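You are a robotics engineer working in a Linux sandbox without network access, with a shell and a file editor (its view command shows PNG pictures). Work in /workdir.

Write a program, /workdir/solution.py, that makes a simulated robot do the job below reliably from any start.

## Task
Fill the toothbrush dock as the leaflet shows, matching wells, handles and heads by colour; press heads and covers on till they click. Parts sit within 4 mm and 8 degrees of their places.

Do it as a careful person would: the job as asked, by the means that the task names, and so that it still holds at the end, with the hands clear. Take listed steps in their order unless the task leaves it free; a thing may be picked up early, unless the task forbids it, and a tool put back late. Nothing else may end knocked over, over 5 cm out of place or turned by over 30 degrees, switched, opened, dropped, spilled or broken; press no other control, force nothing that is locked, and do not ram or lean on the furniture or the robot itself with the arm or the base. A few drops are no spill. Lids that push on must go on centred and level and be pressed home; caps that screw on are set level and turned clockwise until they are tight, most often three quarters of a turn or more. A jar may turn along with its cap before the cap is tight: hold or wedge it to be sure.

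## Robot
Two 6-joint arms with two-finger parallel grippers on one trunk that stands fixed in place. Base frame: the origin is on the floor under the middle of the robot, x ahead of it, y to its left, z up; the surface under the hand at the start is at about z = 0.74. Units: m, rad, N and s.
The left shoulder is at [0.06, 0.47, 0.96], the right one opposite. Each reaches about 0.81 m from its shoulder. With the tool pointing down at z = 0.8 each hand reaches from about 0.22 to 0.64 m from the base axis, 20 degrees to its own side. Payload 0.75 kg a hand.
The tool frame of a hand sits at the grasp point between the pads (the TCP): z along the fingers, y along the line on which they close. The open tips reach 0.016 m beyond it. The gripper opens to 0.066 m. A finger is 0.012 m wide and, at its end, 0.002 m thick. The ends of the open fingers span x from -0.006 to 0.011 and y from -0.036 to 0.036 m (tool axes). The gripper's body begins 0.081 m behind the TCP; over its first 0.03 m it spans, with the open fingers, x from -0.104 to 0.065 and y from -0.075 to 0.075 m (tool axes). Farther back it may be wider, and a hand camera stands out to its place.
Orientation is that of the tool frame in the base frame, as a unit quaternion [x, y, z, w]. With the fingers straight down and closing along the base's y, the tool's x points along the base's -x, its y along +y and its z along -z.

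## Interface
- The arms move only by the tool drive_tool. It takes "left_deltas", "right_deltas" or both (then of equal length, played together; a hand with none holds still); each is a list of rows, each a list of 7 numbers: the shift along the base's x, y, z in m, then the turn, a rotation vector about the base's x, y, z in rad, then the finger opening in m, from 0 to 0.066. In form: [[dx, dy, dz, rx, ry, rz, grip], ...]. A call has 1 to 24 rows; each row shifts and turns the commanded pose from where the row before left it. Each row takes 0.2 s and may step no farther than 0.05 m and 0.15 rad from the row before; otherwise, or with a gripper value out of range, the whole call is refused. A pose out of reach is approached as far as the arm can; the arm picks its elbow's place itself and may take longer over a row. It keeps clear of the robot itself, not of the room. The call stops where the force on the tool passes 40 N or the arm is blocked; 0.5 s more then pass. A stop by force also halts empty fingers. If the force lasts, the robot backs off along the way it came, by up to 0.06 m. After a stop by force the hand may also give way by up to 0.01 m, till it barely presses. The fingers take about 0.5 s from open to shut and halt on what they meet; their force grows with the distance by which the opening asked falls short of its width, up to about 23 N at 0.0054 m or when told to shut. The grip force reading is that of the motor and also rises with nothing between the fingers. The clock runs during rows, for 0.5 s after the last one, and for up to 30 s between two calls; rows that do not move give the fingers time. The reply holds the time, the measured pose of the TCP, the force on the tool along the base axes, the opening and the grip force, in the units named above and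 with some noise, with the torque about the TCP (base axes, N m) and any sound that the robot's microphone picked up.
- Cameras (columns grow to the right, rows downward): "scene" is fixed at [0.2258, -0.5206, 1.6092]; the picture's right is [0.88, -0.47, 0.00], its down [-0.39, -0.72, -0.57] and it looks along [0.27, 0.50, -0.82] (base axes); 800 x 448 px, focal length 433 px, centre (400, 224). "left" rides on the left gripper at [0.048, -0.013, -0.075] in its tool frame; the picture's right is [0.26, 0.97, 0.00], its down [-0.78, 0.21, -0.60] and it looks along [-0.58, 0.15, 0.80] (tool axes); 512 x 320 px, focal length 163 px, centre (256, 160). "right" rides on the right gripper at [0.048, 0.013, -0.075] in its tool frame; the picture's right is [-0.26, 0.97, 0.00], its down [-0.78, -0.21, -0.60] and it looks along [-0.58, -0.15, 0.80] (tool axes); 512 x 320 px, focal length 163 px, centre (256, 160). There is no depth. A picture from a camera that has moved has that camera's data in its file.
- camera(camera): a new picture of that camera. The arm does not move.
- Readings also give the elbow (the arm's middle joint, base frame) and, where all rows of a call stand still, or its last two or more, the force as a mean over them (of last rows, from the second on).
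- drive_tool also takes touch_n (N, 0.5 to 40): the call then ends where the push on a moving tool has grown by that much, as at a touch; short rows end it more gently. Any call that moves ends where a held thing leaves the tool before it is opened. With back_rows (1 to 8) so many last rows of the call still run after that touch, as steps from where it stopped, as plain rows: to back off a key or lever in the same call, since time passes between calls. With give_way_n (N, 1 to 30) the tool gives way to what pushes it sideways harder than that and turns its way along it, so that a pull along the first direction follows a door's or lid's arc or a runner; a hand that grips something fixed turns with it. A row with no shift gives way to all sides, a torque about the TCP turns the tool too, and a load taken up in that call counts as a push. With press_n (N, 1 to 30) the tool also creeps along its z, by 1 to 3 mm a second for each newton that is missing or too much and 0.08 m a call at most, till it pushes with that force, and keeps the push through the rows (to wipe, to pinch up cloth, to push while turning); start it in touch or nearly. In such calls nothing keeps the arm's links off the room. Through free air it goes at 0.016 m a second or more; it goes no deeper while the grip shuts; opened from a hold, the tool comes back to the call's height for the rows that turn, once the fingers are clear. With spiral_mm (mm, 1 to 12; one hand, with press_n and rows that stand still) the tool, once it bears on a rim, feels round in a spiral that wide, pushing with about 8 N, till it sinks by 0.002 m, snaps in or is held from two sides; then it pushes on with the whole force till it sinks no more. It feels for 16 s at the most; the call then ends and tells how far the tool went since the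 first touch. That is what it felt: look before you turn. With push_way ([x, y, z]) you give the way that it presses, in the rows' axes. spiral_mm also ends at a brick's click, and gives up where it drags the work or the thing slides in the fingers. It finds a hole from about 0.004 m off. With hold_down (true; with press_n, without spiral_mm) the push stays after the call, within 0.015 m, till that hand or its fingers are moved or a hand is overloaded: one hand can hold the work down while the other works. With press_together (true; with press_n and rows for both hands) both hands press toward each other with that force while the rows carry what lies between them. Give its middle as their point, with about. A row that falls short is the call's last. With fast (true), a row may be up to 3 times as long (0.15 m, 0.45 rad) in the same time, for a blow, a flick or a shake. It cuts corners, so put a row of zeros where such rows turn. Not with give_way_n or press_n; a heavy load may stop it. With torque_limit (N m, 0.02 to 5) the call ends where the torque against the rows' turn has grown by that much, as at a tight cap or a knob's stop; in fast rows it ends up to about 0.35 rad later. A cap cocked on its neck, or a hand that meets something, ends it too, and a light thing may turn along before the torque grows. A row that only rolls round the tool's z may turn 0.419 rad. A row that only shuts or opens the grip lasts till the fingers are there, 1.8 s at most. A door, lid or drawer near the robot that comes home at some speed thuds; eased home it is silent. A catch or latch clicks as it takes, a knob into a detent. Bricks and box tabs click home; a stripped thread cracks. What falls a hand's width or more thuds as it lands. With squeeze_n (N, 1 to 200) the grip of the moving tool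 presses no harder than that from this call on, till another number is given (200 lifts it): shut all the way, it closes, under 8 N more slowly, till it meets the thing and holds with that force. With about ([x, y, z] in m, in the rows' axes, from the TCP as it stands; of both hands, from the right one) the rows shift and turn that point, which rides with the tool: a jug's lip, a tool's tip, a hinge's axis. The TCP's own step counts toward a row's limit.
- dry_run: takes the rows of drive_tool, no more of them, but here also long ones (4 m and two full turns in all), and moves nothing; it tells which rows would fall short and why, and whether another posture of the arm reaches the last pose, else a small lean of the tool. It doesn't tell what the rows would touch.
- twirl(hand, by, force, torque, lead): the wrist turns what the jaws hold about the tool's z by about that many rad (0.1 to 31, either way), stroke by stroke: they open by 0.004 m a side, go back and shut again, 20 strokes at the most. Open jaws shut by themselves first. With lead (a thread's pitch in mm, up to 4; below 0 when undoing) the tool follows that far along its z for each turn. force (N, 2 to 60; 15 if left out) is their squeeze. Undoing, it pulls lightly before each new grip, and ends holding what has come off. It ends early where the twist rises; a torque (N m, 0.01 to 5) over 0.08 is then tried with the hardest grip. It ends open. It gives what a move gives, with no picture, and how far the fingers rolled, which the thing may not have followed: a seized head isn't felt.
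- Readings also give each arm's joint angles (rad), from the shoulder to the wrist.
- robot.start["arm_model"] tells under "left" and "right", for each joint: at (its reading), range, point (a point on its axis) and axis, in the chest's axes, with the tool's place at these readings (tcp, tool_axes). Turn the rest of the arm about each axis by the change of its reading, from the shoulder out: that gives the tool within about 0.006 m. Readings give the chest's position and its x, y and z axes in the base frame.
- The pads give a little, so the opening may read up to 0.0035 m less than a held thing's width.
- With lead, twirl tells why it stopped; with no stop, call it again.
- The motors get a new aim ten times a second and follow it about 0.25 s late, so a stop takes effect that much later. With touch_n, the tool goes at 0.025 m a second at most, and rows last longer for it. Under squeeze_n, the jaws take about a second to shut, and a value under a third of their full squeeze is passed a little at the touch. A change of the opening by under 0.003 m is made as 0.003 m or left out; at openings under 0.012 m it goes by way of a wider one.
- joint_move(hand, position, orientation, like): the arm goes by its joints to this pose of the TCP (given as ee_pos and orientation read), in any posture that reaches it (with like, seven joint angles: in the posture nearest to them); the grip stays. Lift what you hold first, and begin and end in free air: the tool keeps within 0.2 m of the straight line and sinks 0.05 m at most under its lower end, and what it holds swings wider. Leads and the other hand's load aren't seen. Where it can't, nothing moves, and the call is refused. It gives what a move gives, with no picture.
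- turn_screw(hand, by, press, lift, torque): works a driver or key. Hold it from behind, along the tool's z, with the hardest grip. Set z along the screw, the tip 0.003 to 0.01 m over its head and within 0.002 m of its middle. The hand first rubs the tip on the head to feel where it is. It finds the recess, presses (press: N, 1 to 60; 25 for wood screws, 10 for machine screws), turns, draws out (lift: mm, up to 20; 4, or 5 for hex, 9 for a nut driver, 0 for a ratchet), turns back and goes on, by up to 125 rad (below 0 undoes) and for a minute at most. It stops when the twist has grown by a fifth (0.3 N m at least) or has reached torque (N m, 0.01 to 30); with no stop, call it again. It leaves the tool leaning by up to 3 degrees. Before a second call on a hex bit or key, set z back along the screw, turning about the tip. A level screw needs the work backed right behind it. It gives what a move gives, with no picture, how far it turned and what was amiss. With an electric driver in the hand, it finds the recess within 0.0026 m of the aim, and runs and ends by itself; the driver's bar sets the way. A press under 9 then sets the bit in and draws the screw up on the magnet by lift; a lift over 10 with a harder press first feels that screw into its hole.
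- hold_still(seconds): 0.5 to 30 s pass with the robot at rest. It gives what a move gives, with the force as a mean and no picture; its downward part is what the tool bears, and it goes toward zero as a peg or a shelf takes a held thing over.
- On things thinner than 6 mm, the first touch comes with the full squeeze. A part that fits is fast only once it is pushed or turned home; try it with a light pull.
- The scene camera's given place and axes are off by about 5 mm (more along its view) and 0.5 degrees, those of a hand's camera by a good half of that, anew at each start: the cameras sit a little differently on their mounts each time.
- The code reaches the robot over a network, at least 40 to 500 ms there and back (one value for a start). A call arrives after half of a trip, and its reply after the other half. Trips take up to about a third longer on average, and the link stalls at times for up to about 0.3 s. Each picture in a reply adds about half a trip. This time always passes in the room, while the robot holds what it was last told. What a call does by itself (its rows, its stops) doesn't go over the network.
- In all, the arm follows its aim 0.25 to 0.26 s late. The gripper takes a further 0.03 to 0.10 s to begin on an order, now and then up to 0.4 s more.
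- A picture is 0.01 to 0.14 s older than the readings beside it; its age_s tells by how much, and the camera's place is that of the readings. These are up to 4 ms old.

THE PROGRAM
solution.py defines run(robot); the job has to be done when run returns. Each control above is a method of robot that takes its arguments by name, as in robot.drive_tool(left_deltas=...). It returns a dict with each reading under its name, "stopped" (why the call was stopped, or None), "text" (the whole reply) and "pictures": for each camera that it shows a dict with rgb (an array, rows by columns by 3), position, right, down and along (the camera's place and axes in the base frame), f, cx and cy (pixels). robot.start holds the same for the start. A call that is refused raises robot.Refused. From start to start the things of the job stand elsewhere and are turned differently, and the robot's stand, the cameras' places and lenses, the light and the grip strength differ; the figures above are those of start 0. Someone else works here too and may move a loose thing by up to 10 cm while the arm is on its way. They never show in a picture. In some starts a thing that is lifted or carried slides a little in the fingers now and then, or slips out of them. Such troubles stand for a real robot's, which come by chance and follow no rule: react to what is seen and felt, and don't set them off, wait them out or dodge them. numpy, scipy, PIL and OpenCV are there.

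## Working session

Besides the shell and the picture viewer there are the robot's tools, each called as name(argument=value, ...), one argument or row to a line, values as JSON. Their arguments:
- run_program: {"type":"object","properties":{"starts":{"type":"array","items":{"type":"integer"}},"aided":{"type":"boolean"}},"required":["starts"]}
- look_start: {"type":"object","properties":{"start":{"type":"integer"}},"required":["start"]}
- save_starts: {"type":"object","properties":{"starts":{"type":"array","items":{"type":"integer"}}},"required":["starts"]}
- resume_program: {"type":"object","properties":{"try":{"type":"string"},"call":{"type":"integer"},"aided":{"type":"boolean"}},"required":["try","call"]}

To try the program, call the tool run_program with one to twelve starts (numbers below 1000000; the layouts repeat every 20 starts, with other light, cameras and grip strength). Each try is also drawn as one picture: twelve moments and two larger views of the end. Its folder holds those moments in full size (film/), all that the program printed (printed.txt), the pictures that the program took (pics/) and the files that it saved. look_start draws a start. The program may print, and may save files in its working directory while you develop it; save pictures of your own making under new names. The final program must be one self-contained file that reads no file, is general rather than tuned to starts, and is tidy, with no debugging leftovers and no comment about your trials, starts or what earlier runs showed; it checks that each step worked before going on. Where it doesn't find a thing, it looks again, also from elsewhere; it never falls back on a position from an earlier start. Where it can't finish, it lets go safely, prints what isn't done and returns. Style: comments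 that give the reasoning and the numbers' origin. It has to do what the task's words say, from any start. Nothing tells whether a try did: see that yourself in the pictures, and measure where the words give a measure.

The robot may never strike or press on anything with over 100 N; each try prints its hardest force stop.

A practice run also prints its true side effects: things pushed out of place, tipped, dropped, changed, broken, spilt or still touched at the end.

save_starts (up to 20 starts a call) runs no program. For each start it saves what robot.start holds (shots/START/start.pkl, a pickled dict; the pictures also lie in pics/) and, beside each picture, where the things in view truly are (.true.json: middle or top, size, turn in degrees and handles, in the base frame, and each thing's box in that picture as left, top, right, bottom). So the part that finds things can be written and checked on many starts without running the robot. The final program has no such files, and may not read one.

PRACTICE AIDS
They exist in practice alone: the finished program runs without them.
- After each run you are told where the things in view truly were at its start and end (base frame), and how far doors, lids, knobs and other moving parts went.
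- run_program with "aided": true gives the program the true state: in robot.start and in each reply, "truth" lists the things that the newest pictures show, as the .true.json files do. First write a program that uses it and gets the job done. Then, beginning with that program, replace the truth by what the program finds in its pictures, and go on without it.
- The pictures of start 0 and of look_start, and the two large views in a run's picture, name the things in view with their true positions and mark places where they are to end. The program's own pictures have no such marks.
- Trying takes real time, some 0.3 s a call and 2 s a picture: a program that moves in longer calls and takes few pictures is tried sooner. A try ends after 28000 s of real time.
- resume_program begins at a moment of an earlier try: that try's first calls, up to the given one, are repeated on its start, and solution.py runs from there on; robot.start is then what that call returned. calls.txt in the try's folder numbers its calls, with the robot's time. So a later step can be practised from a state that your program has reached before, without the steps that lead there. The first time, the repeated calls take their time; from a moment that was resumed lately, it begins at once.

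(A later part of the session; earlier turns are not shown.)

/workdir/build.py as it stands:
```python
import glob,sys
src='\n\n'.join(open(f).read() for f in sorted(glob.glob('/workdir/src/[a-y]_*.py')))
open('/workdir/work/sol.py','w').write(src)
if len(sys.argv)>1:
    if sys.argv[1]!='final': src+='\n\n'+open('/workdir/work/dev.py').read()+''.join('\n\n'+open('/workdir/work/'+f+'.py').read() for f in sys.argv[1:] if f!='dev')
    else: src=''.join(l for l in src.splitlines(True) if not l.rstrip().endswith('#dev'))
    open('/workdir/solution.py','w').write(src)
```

run_program(
  starts=[1400,1401,1402,1403,1404,1405,1406,1407,1408,1409,1410,1411],
  aided=true,
)

```text
start 1400: the program ran to its end; ended at 1166 s after 593 calls; force stops 0; side effects: none; picture: runs/031_start1400/film.png
truly, at the start (base frame, m): toothbrush dock middle [0.539, 0.015, 0.758], turned -27.0 degrees; blue toothbrush handle middle [0.549, 0.307, 0.817], turned -89.0 degrees; pink toothbrush handle middle [0.548, 0.379, 0.817], turned -89.0 degrees; green toothbrush handle middle [0.55, 0.235, 0.817], turned -89.0 degrees; yellow toothbrush handle middle [0.484, 0.27, 0.817], turned -89.0 degrees; toothpaste pump middle [0.507, 0.124, 0.774], turned 88.0 degrees; blue brush head middle [0.488, -0.24, 0.782], turned -90.0 degrees; brush cover middle [0.428, -0.368, 0.753], turned 179.0 degrees; pink brush head middle [0.488, -0.34, 0.782], turned -90.0 degrees; brush cover middle [0.496, -0.149, 0.758], turned 162.0 degrees; green brush head middle [0.487, -0.19, 0.782], turned -90.0 degrees; brush cover middle [0.521, -0.231, 0.761], turned -171.0 degrees; yellow brush head middle [0.488, -0.29, 0.782], turned -90.0 degrees; brush cover middle [0.433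, -0.141, 0.753], turned 20.0 degrees; brush head board middle [0.52, -0.265, 0.749], turned -90.0 degrees; handle board middle [0.516, 0.306, 0.744], turned -89.0 degrees
truly, at the end (base frame, m): toothbrush dock middle [0.539, 0.015, 0.758], turned -27.0 degrees; blue toothbrush handle middle [0.437, 0.069, 0.821], turned -122.0 degrees; pink toothbrush handle middle [0.486, 0.043, 0.821], turned -131.0 degrees; green toothbrush handle middle [0.535, 0.018, 0.821], turned -131.0 degrees; yellow toothbrush handle middle [0.583, -0.008, 0.821], turned -96.0 degrees; toothpaste pump middle [0.639, -0.037, 0.815], turned 62.0 degrees; blue brush head middle [0.437, 0.069, 0.907], turned -8.0 degrees; brush cover middle [0.583, -0.008, 0.906], turned -43.0 degrees; pink brush head middle [0.486, 0.043, 0.907], turned -79.0 degrees; brush cover middle [0.437, 0.069, 0.906], turned -128.0 degrees; green brush head middle [0.535, 0.018, 0.907], turned -14.0 degrees; brush cover middle [0.486, 0.043, 0.906], turned -144.0 degrees; yellow brush head middle [0.583, -0.008, 0.907], turned -75.0 degrees; brush cover middle [0.535, 0.018, 0.906], turned -126.0 degrees; handle board middle [0.516, 0.306, 0.744], turned -89.0 degrees
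the dock is filled

start 1401: the program ran to its end; ended at 1591 s after 718 calls; force stops 0; side effects: none; picture: runs/031_start1401/film.png
truly, at the start (base frame, m): toothbrush dock middle [0.514, 0.008, 0.758], turned 37.0 degrees; blue toothbrush handle middle [0.551, 0.297, 0.817], turned -86.0 degrees; pink toothbrush handle middle [0.546, 0.368, 0.817], turned -86.0 degrees; green toothbrush handle middle [0.556, 0.225, 0.817], turned -86.0 degrees; yellow toothbrush handle middle [0.488, 0.256, 0.817], turned -86.0 degrees; toothpaste pump middle [0.489, 0.349, 0.811], turned -50.0 degrees; blue brush head middle [0.487, -0.241, 0.782], turned -87.0 degrees; brush cover middle [0.411, -0.33, 0.753], turned -154.0 degrees; pink brush head middle [0.492, -0.341, 0.782], turned -87.0 degrees; brush cover middle [0.557, -0.421, 0.753], turned 71.0 degrees; green brush head middle [0.485, -0.191, 0.782], turned -87.0 degrees; brush cover middle [0.446, -0.452, 0.753], turned -121.0 degrees; yellow brush head middle [0.49, -0.291, 0.782], turned -87.0 degrees; brush cover middle [0.341, -0.228, 0.753], turned -156.0 degrees; brush head board middle [0.52, -0.265, 0.749], turned -87.0 degrees; handle board middle [0.518, 0.294, 0.744], turned -86.0 degrees
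truly, at the end (base frame, m): toothbrush dock middle [0.514, 0.008, 0.758], turned 37.0 degrees; blue toothbrush handle middle [0.422, -0.061, 0.821], turned -144.0 degrees; pink toothbrush handle middle [0.467, -0.027, 0.821], turned -59.0 degrees; green toothbrush handle middle [0.509, 0.005, 0.821], turned -55.0 degrees; yellow toothbrush handle middle [0.554, 0.039, 0.821], turned 141.0 degrees; toothpaste pump middle [0.603, 0.075, 0.815], turned -90.0 degrees; blue brush head middle [0.422, -0.061, 0.907], turned -105.0 degrees; brush cover middle [0.554, 0.039, 0.906], turned 112.0 degrees; pink brush head middle [0.467, -0.027, 0.907], turned -85.0 degrees; brush cover middle [0.509, 0.005, 0.906], turned 4.0 degrees; green brush head middle [0.509, 0.005, 0.907], turned 1.0 degrees; brush cover middle [0.467, -0.027, 0.906], turned -85.0 degrees; yellow brush head middle [0.554, 0.039, 0.907], turned -139.0 degrees; brush cover middle [0.422, -0.061, 0.906], turned 77.0 degrees; handle board middle [0.518, 0.294, 0.744], turned -86.0 degrees
looking again, since the yellow handle is not where it was
looking again, since the green head is not where it was
looking again, since the green head is not where it was
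the dock is filled

start 1402: the program ran to its end; ended at 1441 s after 690 calls; force stops 0; side effects: none; picture: runs/031_start1402/film.png
truly, at the start (base frame, m): toothbrush dock middle [0.491, 0.146, 0.758], turned -169.0 degrees; blue toothbrush handle middle [0.555, 0.37, 0.817], turned -93.0 degrees; pink toothbrush handle middle [0.559, 0.442, 0.817], turned -93.0 degrees; green toothbrush handle middle [0.552, 0.298, 0.817], turned -93.0 degrees; yellow toothbrush handle middle [0.488, 0.337, 0.817], turned -93.0 degrees; toothpaste pump middle [0.49, 0.428, 0.811], turned -116.0 degrees; blue brush head middle [0.5, -0.182, 0.782], turned -84.0 degrees; brush cover middle [0.43, -0.161, 0.753], turned -145.0 degrees; pink brush head middle [0.511, -0.281, 0.782], turned -84.0 degrees; brush cover middle [0.47, -0.346, 0.753], turned 96.0 degrees; green brush head middle [0.495, -0.132, 0.782], turned -84.0 degrees; brush cover middle [0.531, -0.38, 0.753], turned 49.0 degrees; yellow brush head middle [0.506, -0.232, 0.782], turned -84.0 degrees; brush cover middle [0.428, -0.238, 0.753], turned -167.0 degrees; brush head board middle [0.535, -0.203, 0.749], turned -84.0 degrees; handle board middle [0.522, 0.372, 0.744], turned -93.0 degrees
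truly, at the end (base frame, m): toothbrush dock middle [0.491, 0.146, 0.758], turned -169.0 degrees; blue toothbrush handle middle [0.605, 0.169, 0.821], turned -111.0 degrees; pink toothbrush handle middle [0.551, 0.158, 0.821], turned -158.0 degrees; green toothbrush handle middle [0.495, 0.148, 0.821], turned -121.0 degrees; yellow toothbrush handle middle [0.442, 0.137, 0.821], turned -114.0 degrees; toothpaste pump middle [0.381, 0.124, 0.815], turned -154.0 degrees; blue brush head middle [0.605, 0.169, 0.907], turned -117.0 degrees; brush cover middle [0.551, 0.158, 0.906], turned 41.0 degrees; pink brush head middle [0.551, 0.158, 0.907], turned -85.0 degrees; brush cover middle [0.495, 0.148, 0.906], turned -151.0 degrees; green brush head middle [0.495, 0.148, 0.907], turned -28.0 degrees; brush cover middle [0.605, 0.169, 0.906], turned 24.0 degrees; yellow brush head middle [0.442, 0.137, 0.907], turned -17.0 degrees; brush cover middle [0.442, 0.137, 0.906], turned -25.0 degrees; handle board middle [0.522, 0.372, 0.744], turned -93.0 degrees
the dock is filled

start 1403: the program ran to its end; ended at 1714 s after 805 calls; force stops 0; side effects: none; picture: runs/031_start1403/film.png
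truly, at the start (base frame, m): toothbrush dock middle [0.589, 0.123, 0.758], turned -86.0 degrees; blue toothbrush handle middle [0.618, 0.415, 0.817], turned -88.0 degrees; pink toothbrush handle middle [0.615, 0.487, 0.817], turned -88.0 degrees; green toothbrush handle middle [0.621, 0.343, 0.817], turned -88.0 degrees; yellow toothbrush handle middle [0.554, 0.376, 0.817], turned -88.0 degrees; toothpaste pump middle [0.523, 0.428, 0.811], turned 90.0 degrees; blue brush head middle [0.538, -0.14, 0.782], turned -90.0 degrees; brush cover middle [0.477, -0.068, 0.753], turned 82.0 degrees; pink brush head middle [0.538, -0.24, 0.782], turned -90.0 degrees; brush cover middle [0.571, -0.304, 0.753], turned 30.0 degrees; green brush head middle [0.538, -0.09, 0.782], turned -90.0 degrees; brush cover middle [0.513, -0.301, 0.753], turned 28.0 degrees; yellow brush head middle [0.538, -0.19, 0.782], turned -90.0 degrees; brush cover middle [0.607, -0.04, 0.752], turned 93.0 degrees; brush head board middle [0.57, -0.165, 0.749], turned -90.0 degrees
truly, at the end (base frame, m): toothbrush dock middle [0.586, 0.143, 0.758], turned -85.0 degrees; blue toothbrush handle middle [0.575, 0.257, 0.821], turned -119.0 degrees; pink toothbrush handle middle [0.58, 0.202, 0.821], turned -94.0 degrees; green toothbrush handle middle [0.586, 0.147, 0.821], turned -118.0 degrees; yellow toothbrush handle middle [0.59, 0.094, 0.821], turned 179.0 degrees; toothpaste pump middle [0.595, 0.031, 0.815], turned 92.0 degrees; blue brush head middle [0.575, 0.257, 0.907], turned -55.0 degrees; brush cover middle [0.586, 0.147, 0.906], turned -142.0 degrees; pink brush head middle [0.58, 0.202, 0.907], turned -67.0 degrees; brush cover middle [0.59, 0.094, 0.906], turned -135.0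 degrees; green brush head middle [0.586, 0.147, 0.907], turned 13.0 degrees; brush cover middle [0.575, 0.257, 0.906], turned -133.0 degrees; yellow brush head middle [0.59, 0.094, 0.907], turned -45.0 degrees; brush cover middle [0.58, 0.202, 0.906], turned 3.0 degrees; handle board middle [0.585, 0.413, 0.744], turned -88.0 degrees
looking again, since the cover is not where it was
the dock is filled

start 1404: the program ran to its end; ended at 1265 s after 645 calls; force stops 0; side effects: none; picture: runs/031_start1404/film.png
truly, at the start (base frame, m): toothbrush dock middle [0.513, 0.062, 0.758], turned -157.0 degrees; blue toothbrush handle middle [0.564, 0.339, 0.817], turned -98.0 degrees; pink toothbrush handle middle [0.575, 0.411, 0.817], turned -98.0 degrees; green toothbrush handle middle [0.554, 0.268, 0.817], turned -98.0 degrees; yellow toothbrush handle middle [0.494, 0.313, 0.817], turned -98.0 degrees; toothpaste pump middle [0.575, 0.516, 0.757], turned -11.0 degrees; blue brush head middle [0.488, -0.19, 0.782], turned -90.0 degrees; brush cover middle [0.524, -0.053, 0.753], turned -94.0 degrees; pink brush head middle [0.488, -0.29, 0.782], turned -90.0 degrees; brush cover middle [0.474, -0.359, 0.753], turned -96.0 degrees; green brush head middle [0.488, -0.14, 0.782], turned -90.0 degrees; brush cover middle [0.552, -0.24, 0.79], turned -90.0 degrees; yellow brush head middle [0.488, -0.24, 0.782], turned -90.0 degrees; brush cover middle [0.529, -0.345, 0.757], turned -156.0 degrees; brush head board middle [0.52, -0.215, 0.749], turned -90.0 degrees; handle board middle [0.532, 0.344, 0.744], turned -98.0 degrees
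truly, at the end (base frame, m): toothbrush dock middle [0.513, 0.062, 0.758], turned -157.0 degrees; blue toothbrush handle middle [0.619, 0.107, 0.821], turned -50.0 degrees; pink toothbrush handle middle [0.568, 0.086, 0.821], turned -122.0 degrees; green toothbrush handle middle [0.519, 0.065, 0.821], turned -129.0 degrees; yellow toothbrush handle middle [0.468, 0.044, 0.821], turned -120.0 degrees; toothpaste pump middle [0.409, 0.019, 0.815], turned -111.0 degrees; blue brush head middle [0.619, 0.107, 0.907], turned 17.0 degrees; brush cover middle [0.468, 0.044, 0.906], turned -1.0 degrees; pink brush head middle [0.568, 0.086, 0.907], turned -48.0 degrees; brush cover middle [0.519, 0.065, 0.906], turned -105.0 degrees; green brush head middle [0.519, 0.065, 0.907], turned -33.0 degrees; brush cover middle [0.568, 0.086, 0.906], turned -50.0 degrees; yellow brush head middle [0.468, 0.044, 0.907], turned -105.0 degrees; brush cover middle [0.619, 0.107, 0.906], turned -124.0 degrees; handle board middle [0.532, 0.344, 0.744], turned -98.0 degrees
looking again, since the cover is not where it was
the dock is filled

start 1405: the program ran to its end; ended at 1390 s after 680 calls; force stops 0; side effects: none; picture: runs/031_start1405/film.png
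truly, at the start (base frame, m): toothbrush dock middle [0.572, 0.071, 0.758], turned 163.0 degrees; blue toothbrush handle middle [0.6, 0.292, 0.817], turned -97.0 degrees; pink toothbrush handle middle [0.608, 0.364, 0.817], turned -97.0 degrees; green toothbrush handle middle [0.591, 0.221, 0.817], turned -97.0 degrees; yellow toothbrush handle middle [0.53, 0.264, 0.817], turned -97.0 degrees; toothpaste pump middle [0.478, 0.264, 0.803], turned 147.0 degrees; blue brush head middle [0.533, -0.243, 0.782], turned -90.0 degrees; brush cover middle [0.537, -0.08, 0.753], turned -118.0 degrees; pink brush head middle [0.534, -0.343, 0.782], turned -90.0 degrees; brush cover middle [0.531, -0.423, 0.753], turned 2.0 degrees; green brush head middle [0.533, -0.193, 0.782], turned -90.0 degrees; brush cover middle [0.574, -0.395, 0.757], turned -150.0 degrees; yellow brush head middle [0.534, -0.293, 0.782], turned -90.0 degrees; brush cover middle [0.476, -0.336, 0.758], turned 99.0 degrees; brush head board middle [0.566, -0.267, 0.749], turned -90.0 degrees
truly, at the end (base frame, m): toothbrush dock middle [0.539, 0.059, 0.758], turned 171.0 degrees; blue toothbrush handle middle [0.652, 0.04, 0.821], turned -63.0 degrees; pink toothbrush handle middle [0.599, 0.05, 0.821], turned -97.0 degrees; green toothbrush handle middle [0.543, 0.059, 0.821], turned -124.0 degrees; yellow toothbrush handle middle [0.489, 0.068, 0.821], turned -135.0 degrees; toothpaste pump middle [0.429, 0.078, 0.815], turned 113.0 degrees; blue brush head middle [0.652, 0.04, 0.907], turned -55.0 degrees; brush cover middle [0.489, 0.068, 0.906], turned -93.0 degrees; pink brush head middle [0.599, 0.05, 0.907], turned -49.0 degrees; brush cover middle [0.543, 0.059, 0.906], turned 128.0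 degrees; green brush head middle [0.543, 0.059, 0.907], turned -26.0 degrees; brush cover middle [0.652, 0.04, 0.906], turned 141.0 degrees; yellow brush head middle [0.489, 0.068, 0.907], turned -15.0 degrees; brush cover middle [0.599, 0.05, 0.906], turned 48.0 degrees
the dock is filled

start 1406: the program ran to its end; ended at 1449 s after 747 calls; force stops 0; side effects: none; picture: runs/031_start1406/film.png
truly, at the start (base frame, m): toothbrush dock middle [0.547, 0.049, 0.758], turned -141.0 degrees; blue toothbrush handle middle [0.542, 0.356, 0.817], turned -90.0 degrees; pink toothbrush handle middle [0.542, 0.428, 0.817], turned -90.0 degrees; green toothbrush handle middle [0.542, 0.284, 0.817], turned -90.0 degrees; yellow toothbrush handle middle [0.476, 0.32, 0.817], turned -90.0 degrees; toothpaste pump middle [0.455, 0.536, 0.757], turned -179.0 degrees; blue brush head middle [0.488, -0.19, 0.782], turned -90.0 degrees; brush cover middle [0.467, -0.33, 0.758], turned -141.0 degrees; pink brush head middle [0.488, -0.29, 0.782], turned -90.0 degrees; brush cover middle [0.528, -0.221, 0.76], turned 8.0 degrees; green brush head middle [0.488, -0.14, 0.782], turned -90.0 degrees; brush cover middle [0.425, -0.334, 0.753], turned 105.0 degrees; yellow brush head middle [0.488, -0.24, 0.782], turned -90.0 degrees; brush cover middle [0.527, -0.332, 0.759], turned -87.0 degrees; brush head board middle [0.52, -0.215, 0.749], turned -90.0 degrees; handle board middle [0.509, 0.356, 0.744], turned -90.0 degrees
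truly, at the end (base frame, m): toothbrush dock middle [0.547, 0.049, 0.758], turned -141.0 degrees; blue toothbrush handle middle [0.636, 0.121, 0.821], turned -46.0 degrees; pink toothbrush handle middle [0.594, 0.086, 0.821], turned -93.0 degrees; green toothbrush handle middle [0.55, 0.052, 0.821], turned -175.0 degrees; yellow toothbrush handle middle [0.508, 0.018, 0.821], turned -75.0 degrees; toothpaste pump middle [0.459, -0.021, 0.815], turned 125.0 degrees; blue brush head middle [0.636, 0.121, 0.907], turned 53.0 degrees; brush cover middle [0.636, 0.121, 0.906], turned -13.0 degrees; pink brush head middle [0.594, 0.086, 0.907], turned 89.0 degrees; brush cover middle [0.594, 0.086, 0.906], turned -46.0 degrees; green brush head middle [0.55, 0.052, 0.907], turned -60.0 degrees; brush cover middle [0.55, 0.052, 0.906], turned -77.0 degrees; yellow brush head middle [0.508, 0.018, 0.907], turned -68.0 degrees; brush cover middle [0.508, 0.018, 0.906], turned -127.0 degrees; handle board middle [0.509, 0.356, 0.744], turned -90.0 degrees
looking again, since the cover is not where it was
the dock is filled

start 1407: the program ran to its end; ended at 1074 s after 556 calls; force stops 0; side effects: none; picture: runs/031_start1407/film.png
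truly, at the start (base frame, m): toothbrush dock middle [0.518, 0.088, 0.758], turned 126.0 degrees; blue toothbrush handle middle [0.55, 0.359, 0.817], turned -96.0 degrees; pink toothbrush handle middle [0.557, 0.431, 0.817], turned -96.0 degrees; green toothbrush handle middle [0.543, 0.288, 0.817], turned -96.0 degrees; yellow toothbrush handle middle [0.481, 0.33, 0.817], turned -96.0 degrees; toothpaste pump middle [0.377, 0.435, 0.757], turned -94.0 degrees; blue brush head middle [0.491, -0.194, 0.782], turned -85.0 degrees; brush cover middle [0.57, -0.268, 0.761], turned 61.0 degrees; pink brush head middle [0.499, -0.294, 0.782], turned -85.0 degrees; brush cover middle [0.384, -0.361, 0.753], turned -135.0 degrees; green brush head middle [0.487, -0.144, 0.782], turned -85.0 degrees; brush cover middle [0.513, -0.363, 0.753], turned -34.0 degrees; yellow brush head middle [0.495, -0.244, 0.782], turned -85.0 degrees; brush cover middle [0.591, -0.401, 0.753], turned 116.0 degrees; handle board middle [0.518, 0.362, 0.744], turned -96.0 degrees; brush head board middle [0.525, -0.217, 0.749], turned -85.0 degrees
truly, at the end (base frame, m): toothbrush dock middle [0.518, 0.088, 0.758], turned 126.0 degrees; blue toothbrush handle middle [0.587, -0.005, 0.821], turned -59.0 degrees; pink toothbrush handle middle [0.553, 0.039, 0.821], turned -150.0 degrees; green toothbrush handle middle [0.52, 0.085, 0.821], turned -122.0 degrees; yellow toothbrush handle middle [0.489, 0.128, 0.821], turned -119.0 degrees; toothpaste pump middle [0.451, 0.179, 0.815], turned 50.0 degrees; blue brush head middle [0.587, -0.005, 0.907], turned -66.0 degrees; brush cover middle [0.489, 0.128, 0.906], turned -99.0 degrees; pink brush head middle [0.553, 0.039, 0.907],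 turned -87.0 degrees; brush cover middle [0.587, -0.005, 0.906], turned 141.0 degrees; green brush head middle [0.52, 0.085, 0.907], turned -97.0 degrees; brush cover middle [0.52, 0.085, 0.906], turned 106.0 degrees; yellow brush head middle [0.489, 0.128, 0.907], turned -71.0 degrees; brush cover middle [0.553, 0.039, 0.906], turned -134.0 degrees; handle board middle [0.518, 0.362, 0.744], turned -96.0 degrees
the dock is filled

start 1408: the program ran to its end; ended at 1465 s after 689 calls; force stops 0; side effects: none; picture: runs/031_start1408/film.png
truly, at the start (base frame, m): toothbrush dock middle [0.581, 0.009, 0.758], turned -92.0 degrees; blue toothbrush handle middle [0.612, 0.305, 0.817], turned -88.0 degrees; pink toothbrush handle middle [0.609, 0.377, 0.817], turned -88.0 degrees; green toothbrush handle middle [0.615, 0.233, 0.817], turned -88.0 degrees; yellow toothbrush handle middle [0.547, 0.266, 0.817], turned -88.0 degrees; toothpaste pump middle [0.441, 0.111, 0.757], turned -80.0 degrees; blue brush head middle [0.522, -0.238, 0.782], turned -87.0 degrees; brush cover middle [0.602, -0.381, 0.756], turned -101.0 degrees; pink brush head middle [0.527, -0.338, 0.782], turned -87.0 degrees; brush cover middle [0.378, -0.215, 0.753], turned 180.0 degrees; green brush head middle [0.519, -0.188, 0.782], turned -87.0 degrees; brush cover middle [0.541, -0.378, 0.757], turned -27.0 degrees; yellow brush head middle [0.524, -0.288, 0.782], turned -87.0 degrees; brush cover middle [0.4, -0.306, 0.753], turned 157.0 degrees; brush head board middle [0.555, -0.261, 0.749], turned -87.0 degrees
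truly, at the end (base frame, m): toothbrush dock middle [0.581, 0.009, 0.758], turned -92.0 degrees; blue toothbrush handle middle [0.585, 0.123, 0.821], turned -115.0 degrees; pink toothbrush handle middle [0.584, 0.069, 0.821], turned -91.0 degrees; green toothbrush handle middle [0.582, 0.014, 0.821], turned -163.0 degrees; yellow toothbrush handle middle [0.578, -0.04, 0.821], turned -83.0 degrees; toothpaste pump middle [0.575, -0.103, 0.815], turned -50.0 degrees; blue brush head middle [0.585, 0.123, 0.907], turned 26.0 degrees; brush cover middle [0.585, 0.123, 0.906], turned 158.0 degrees; pink brush head middle [0.584, 0.069, 0.907], turned -73.0 degrees; brush cover middle [0.578, -0.04, 0.906], turned -23.0 degrees; green brush head middle [0.582, 0.014, 0.907], turned -34.0 degrees; brush cover middle [0.582, 0.014, 0.906], turned -134.0 degrees; yellow brush head middle [0.578, -0.04, 0.907], turned 12.0 degrees; brush cover middle [0.584, 0.069, 0.906], turned -124.0 degrees
the dock is filled

start 1409: the program ran to its end; ended at 1374 s after 743 calls; force stops 0; side effects: none; picture: runs/031_start1409/film.png
truly, at the start (base frame, m): toothbrush dock middle [0.607, 0.056, 0.758], turned -75.0 degrees; blue toothbrush handle middle [0.545, 0.361, 0.817], turned -88.0 degrees; pink toothbrush handle middle [0.542, 0.433, 0.817], turned -88.0 degrees; green toothbrush handle middle [0.548, 0.289, 0.817], turned -88.0 degrees; yellow toothbrush handle middle [0.481, 0.322, 0.817], turned -88.0 degrees; toothpaste pump middle [0.462, 0.267, 0.811], turned -40.0 degrees; blue brush head middle [0.488, -0.19, 0.782], turned -90.0 degrees; brush cover middle [0.424, -0.159, 0.757], turned 112.0 degrees; pink brush head middle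 [0.488, -0.29, 0.782], turned -90.0 degrees; brush cover middle [0.445, -0.12, 0.759], turned 127.0 degrees; green brush head middle [0.488, -0.14, 0.782], turned -90.0 degrees; brush cover middle [0.557, -0.386, 0.753], turned 133.0 degrees; yellow brush head middle [0.488, -0.24, 0.782], turned -90.0 degrees; brush cover middle [0.468, -0.345, 0.753], turned -74.0 degrees; brush head board middle [0.52, -0.215, 0.749], turned -90.0 degrees; handle board middle [0.512, 0.359, 0.744], turned -88.0 degrees
truly, at the end (base frame, m): toothbrush dock middle [0.607, 0.056, 0.758], turned -75.0 degrees; blue toothbrush handle middle [0.576, 0.167, 0.821], turned -102.0 degrees; pink toothbrush handle middle [0.591, 0.114, 0.821], turned -90.0 degrees; green toothbrush handle middle [0.607, 0.06, 0.821], turned 165.0 degrees; yellow toothbrush handle middle [0.62, 0.008, 0.821], turned -78.0 degrees; toothpaste pump middle [0.635, -0.052, 0.815], turned -92.0 degrees; blue brush head middle [0.576, 0.167, 0.907], turned -51.0 degrees; brush cover middle [0.62, 0.008, 0.906], turned 104.0 degrees; pink brush head middle [0.591, 0.114, 0.907], turned -40.0 degrees; brush cover middle [0.607, 0.06, 0.906], turned -97.0 degrees; green brush head middle [0.607, 0.06, 0.907], turned -85.0 degrees; brush cover middle [0.576, 0.167, 0.906], turned 37.0 degrees; yellow brush head middle [0.62, 0.008, 0.907], turned -56.0 degrees; brush cover middle [0.591, 0.114, 0.906], turned -97.0 degrees; handle board middle [0.512, 0.359, 0.744], turned -88.0 degrees
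the dock is filled

start 1410: the program ran to its end; ended at 1324 s after 624 calls; force stops 0; side effects: none; picture: runs/031_start1410/film.png
truly, at the start (base frame, m): toothbrush dock middle [0.541, -0.078, 0.758], turned 9.0 degrees; blue toothbrush handle middle [0.616, 0.26, 0.817], turned -87.0 degrees; pink toothbrush handle middle [0.612, 0.332, 0.817], turned -87.0 degrees; green toothbrush handle middle [0.62, 0.188, 0.817], turned -87.0 degrees; yellow toothbrush handle middle [0.552, 0.22, 0.817], turned -87.0 degrees; toothpaste pump middle [0.522, 0.45, 0.757], turned 4.0 degrees; blue brush head middle [0.528, -0.289, 0.782], turned -85.0 degrees; brush cover middle [0.55, -0.141, 0.753], turned -86.0 degrees; pink brush head middle [0.538, -0.388, 0.782], turned -85.0 degrees; brush cover middle [0.468, -0.323, 0.753], turned -147.0 degrees; green brush head middle [0.524, -0.239, 0.782], turned -85.0 degrees; brush cover middle [0.597, -0.333, 0.79], turned -85.0 degrees; yellow brush head middle [0.533, -0.339, 0.782], turned -85.0 degrees; brush cover middle [0.624, -0.441, 0.757], turned -19.0 degrees; brush head board middle [0.563, -0.311, 0.749], turned -85.0 degrees
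truly, at the end (base frame, m): toothbrush dock middle [0.541, -0.078, 0.758], turned 9.0 degrees; blue toothbrush handle middle [0.427, -0.095, 0.821], turned -102.0 degrees; pink toothbrush handle middle [0.482, -0.087, 0.821], turned -156.0 degrees; green toothbrush handle middle [0.536, -0.078, 0.821], turned -141.0 degrees; yellow toothbrush handle middle [0.591, -0.069, 0.821], turned -140.0 degrees; toothpaste pump middle [0.653, -0.062, 0.815], turned -92.0 degrees; blue brush head middle [0.427, -0.095, 0.907], turned -82.0 degrees; brush cover middle [0.427, -0.095, 0.906], turned -116.0 degrees; pink brush head middle [0.482, -0.087, 0.907], turned -23.0 degrees; brush cover middle [0.482, -0.087, 0.906], turned -175.0 degrees; green brush head middle [0.536, -0.078, 0.907], turned -23.0 degrees; brush cover middle [0.591, -0.069, 0.906], turned -137.0 degrees; yellow brush head middle [0.591, -0.07, 0.907], turned -140.0 degrees; brush cover middle [0.536, -0.078, 0.906], turned 162.0 degrees
the dock is filled

start 1411: the program ran to its end; ended at 1349 s after 739 calls; force stops 0; side effects: none; picture: runs/031_start1411/film.png
truly, at the start (base frame, m): toothbrush dock middle [0.528, 0.075, 0.758], turned -111.0 degrees; blue toothbrush handle middle [0.569, 0.37, 0.817], turned -85.0 degrees; pink toothbrush handle middle [0.562, 0.442, 0.817], turned -85.0 degrees; green toothbrush handle middle [0.576, 0.298, 0.817], turned -85.0 degrees; yellow toothbrush handle middle [0.507, 0.328, 0.817], turned -85.0 degrees; toothpaste pump middle [0.432, 0.464, 0.803], turned -48.0 degrees; blue brush head middle [0.488, -0.19, 0.782], turned -90.0 degrees; brush cover middle [0.357, -0.279, 0.753], turned 160.0 degrees; pink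 brush head middle [0.488, -0.29, 0.782], turned -90.0 degrees; brush cover middle [0.422, -0.164, 0.757], turned -118.0 degrees; green brush head middle [0.488, -0.14, 0.782], turned -90.0 degrees; brush cover middle [0.574, -0.339, 0.757], turned -40.0 degrees; yellow brush head middle [0.488, -0.24, 0.782], turned -90.0 degrees; brush cover middle [0.573, -0.202, 0.76], turned -174.0 degrees; brush head board middle [0.52, -0.215, 0.749], turned -90.0 degrees
truly, at the end (base frame, m): toothbrush dock middle [0.528, 0.075, 0.758], turned -111.0 degrees; blue toothbrush handle middle [0.569, 0.182, 0.821], turned -126.0 degrees; pink toothbrush handle middle [0.551, 0.13, 0.821], turned -124.0 degrees; green toothbrush handle middle [0.53, 0.079, 0.821], turned -124.0 degrees; yellow toothbrush handle middle [0.509, 0.029, 0.821], turned -78.0 degrees; toothpaste pump middle [0.488, -0.03, 0.815], turned -92.0 degrees; blue brush head middle [0.569, 0.182, 0.907], turned -85.0 degrees; brush cover middle [0.509, 0.029, 0.906], turned 157.0 degrees; pink brush head middle [0.551, 0.13, 0.907], turned 32.0 degrees; brush cover middle [0.551, 0.13, 0.906], turned -26.0 degrees; green brush head middle [0.53, 0.079, 0.907], turned -53.0 degrees; brush cover middle [0.53, 0.079, 0.906], turned -116.0 degrees; yellow brush head middle [0.509, 0.029, 0.907], turned -45.0 degrees; brush cover middle [0.569, 0.182, 0.906], turned -67.0 degrees; handle board middle [0.536, 0.367, 0.744], turned -85.0 degrees
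looking again, since the right arm fell short: stopped in row 23 (right hand): the held thing left the tool; the commanded pose is now the measured one
the dock is filled
```

```bash
cd /workdir; ls; wc -l src/*.py
```

```text
build.py
pics
runs
shots
solution.py
src
start0
work
   155 src/a_geometry.py
   211 src/b_things.py
   439 src/c_vision.py
   312 src/d_search.py
   173 src/e_motion.py
   376 src/f_planning.py
   659 src/g_job.py
     4 src/h_run.py
  2329 total
```

```bash
cd /workdir; python3 build.py final; diff solution.py work/final_v2.py && echo same; awk 'length>120' solution.py | wc -l; grep -nE 'dbg|#dev|truth|open\(|pickle|start [0-9]|trial|run 0' solution.py | head; python3 -c "import solution; print('ok')"
```

```text
same
0
778:        spread, start, trials = self.loosen(thing, doubt), self.snapshot(), []
785:            if not trials or well_seen(*support[thing]):
786:                trials.append((merit(*support[thing]) - handicap, support[thing], self.snapshot(), cov))
787:            _, best, estimate, cov = max(trials, key=lambda trial: trial[0])
ok
```

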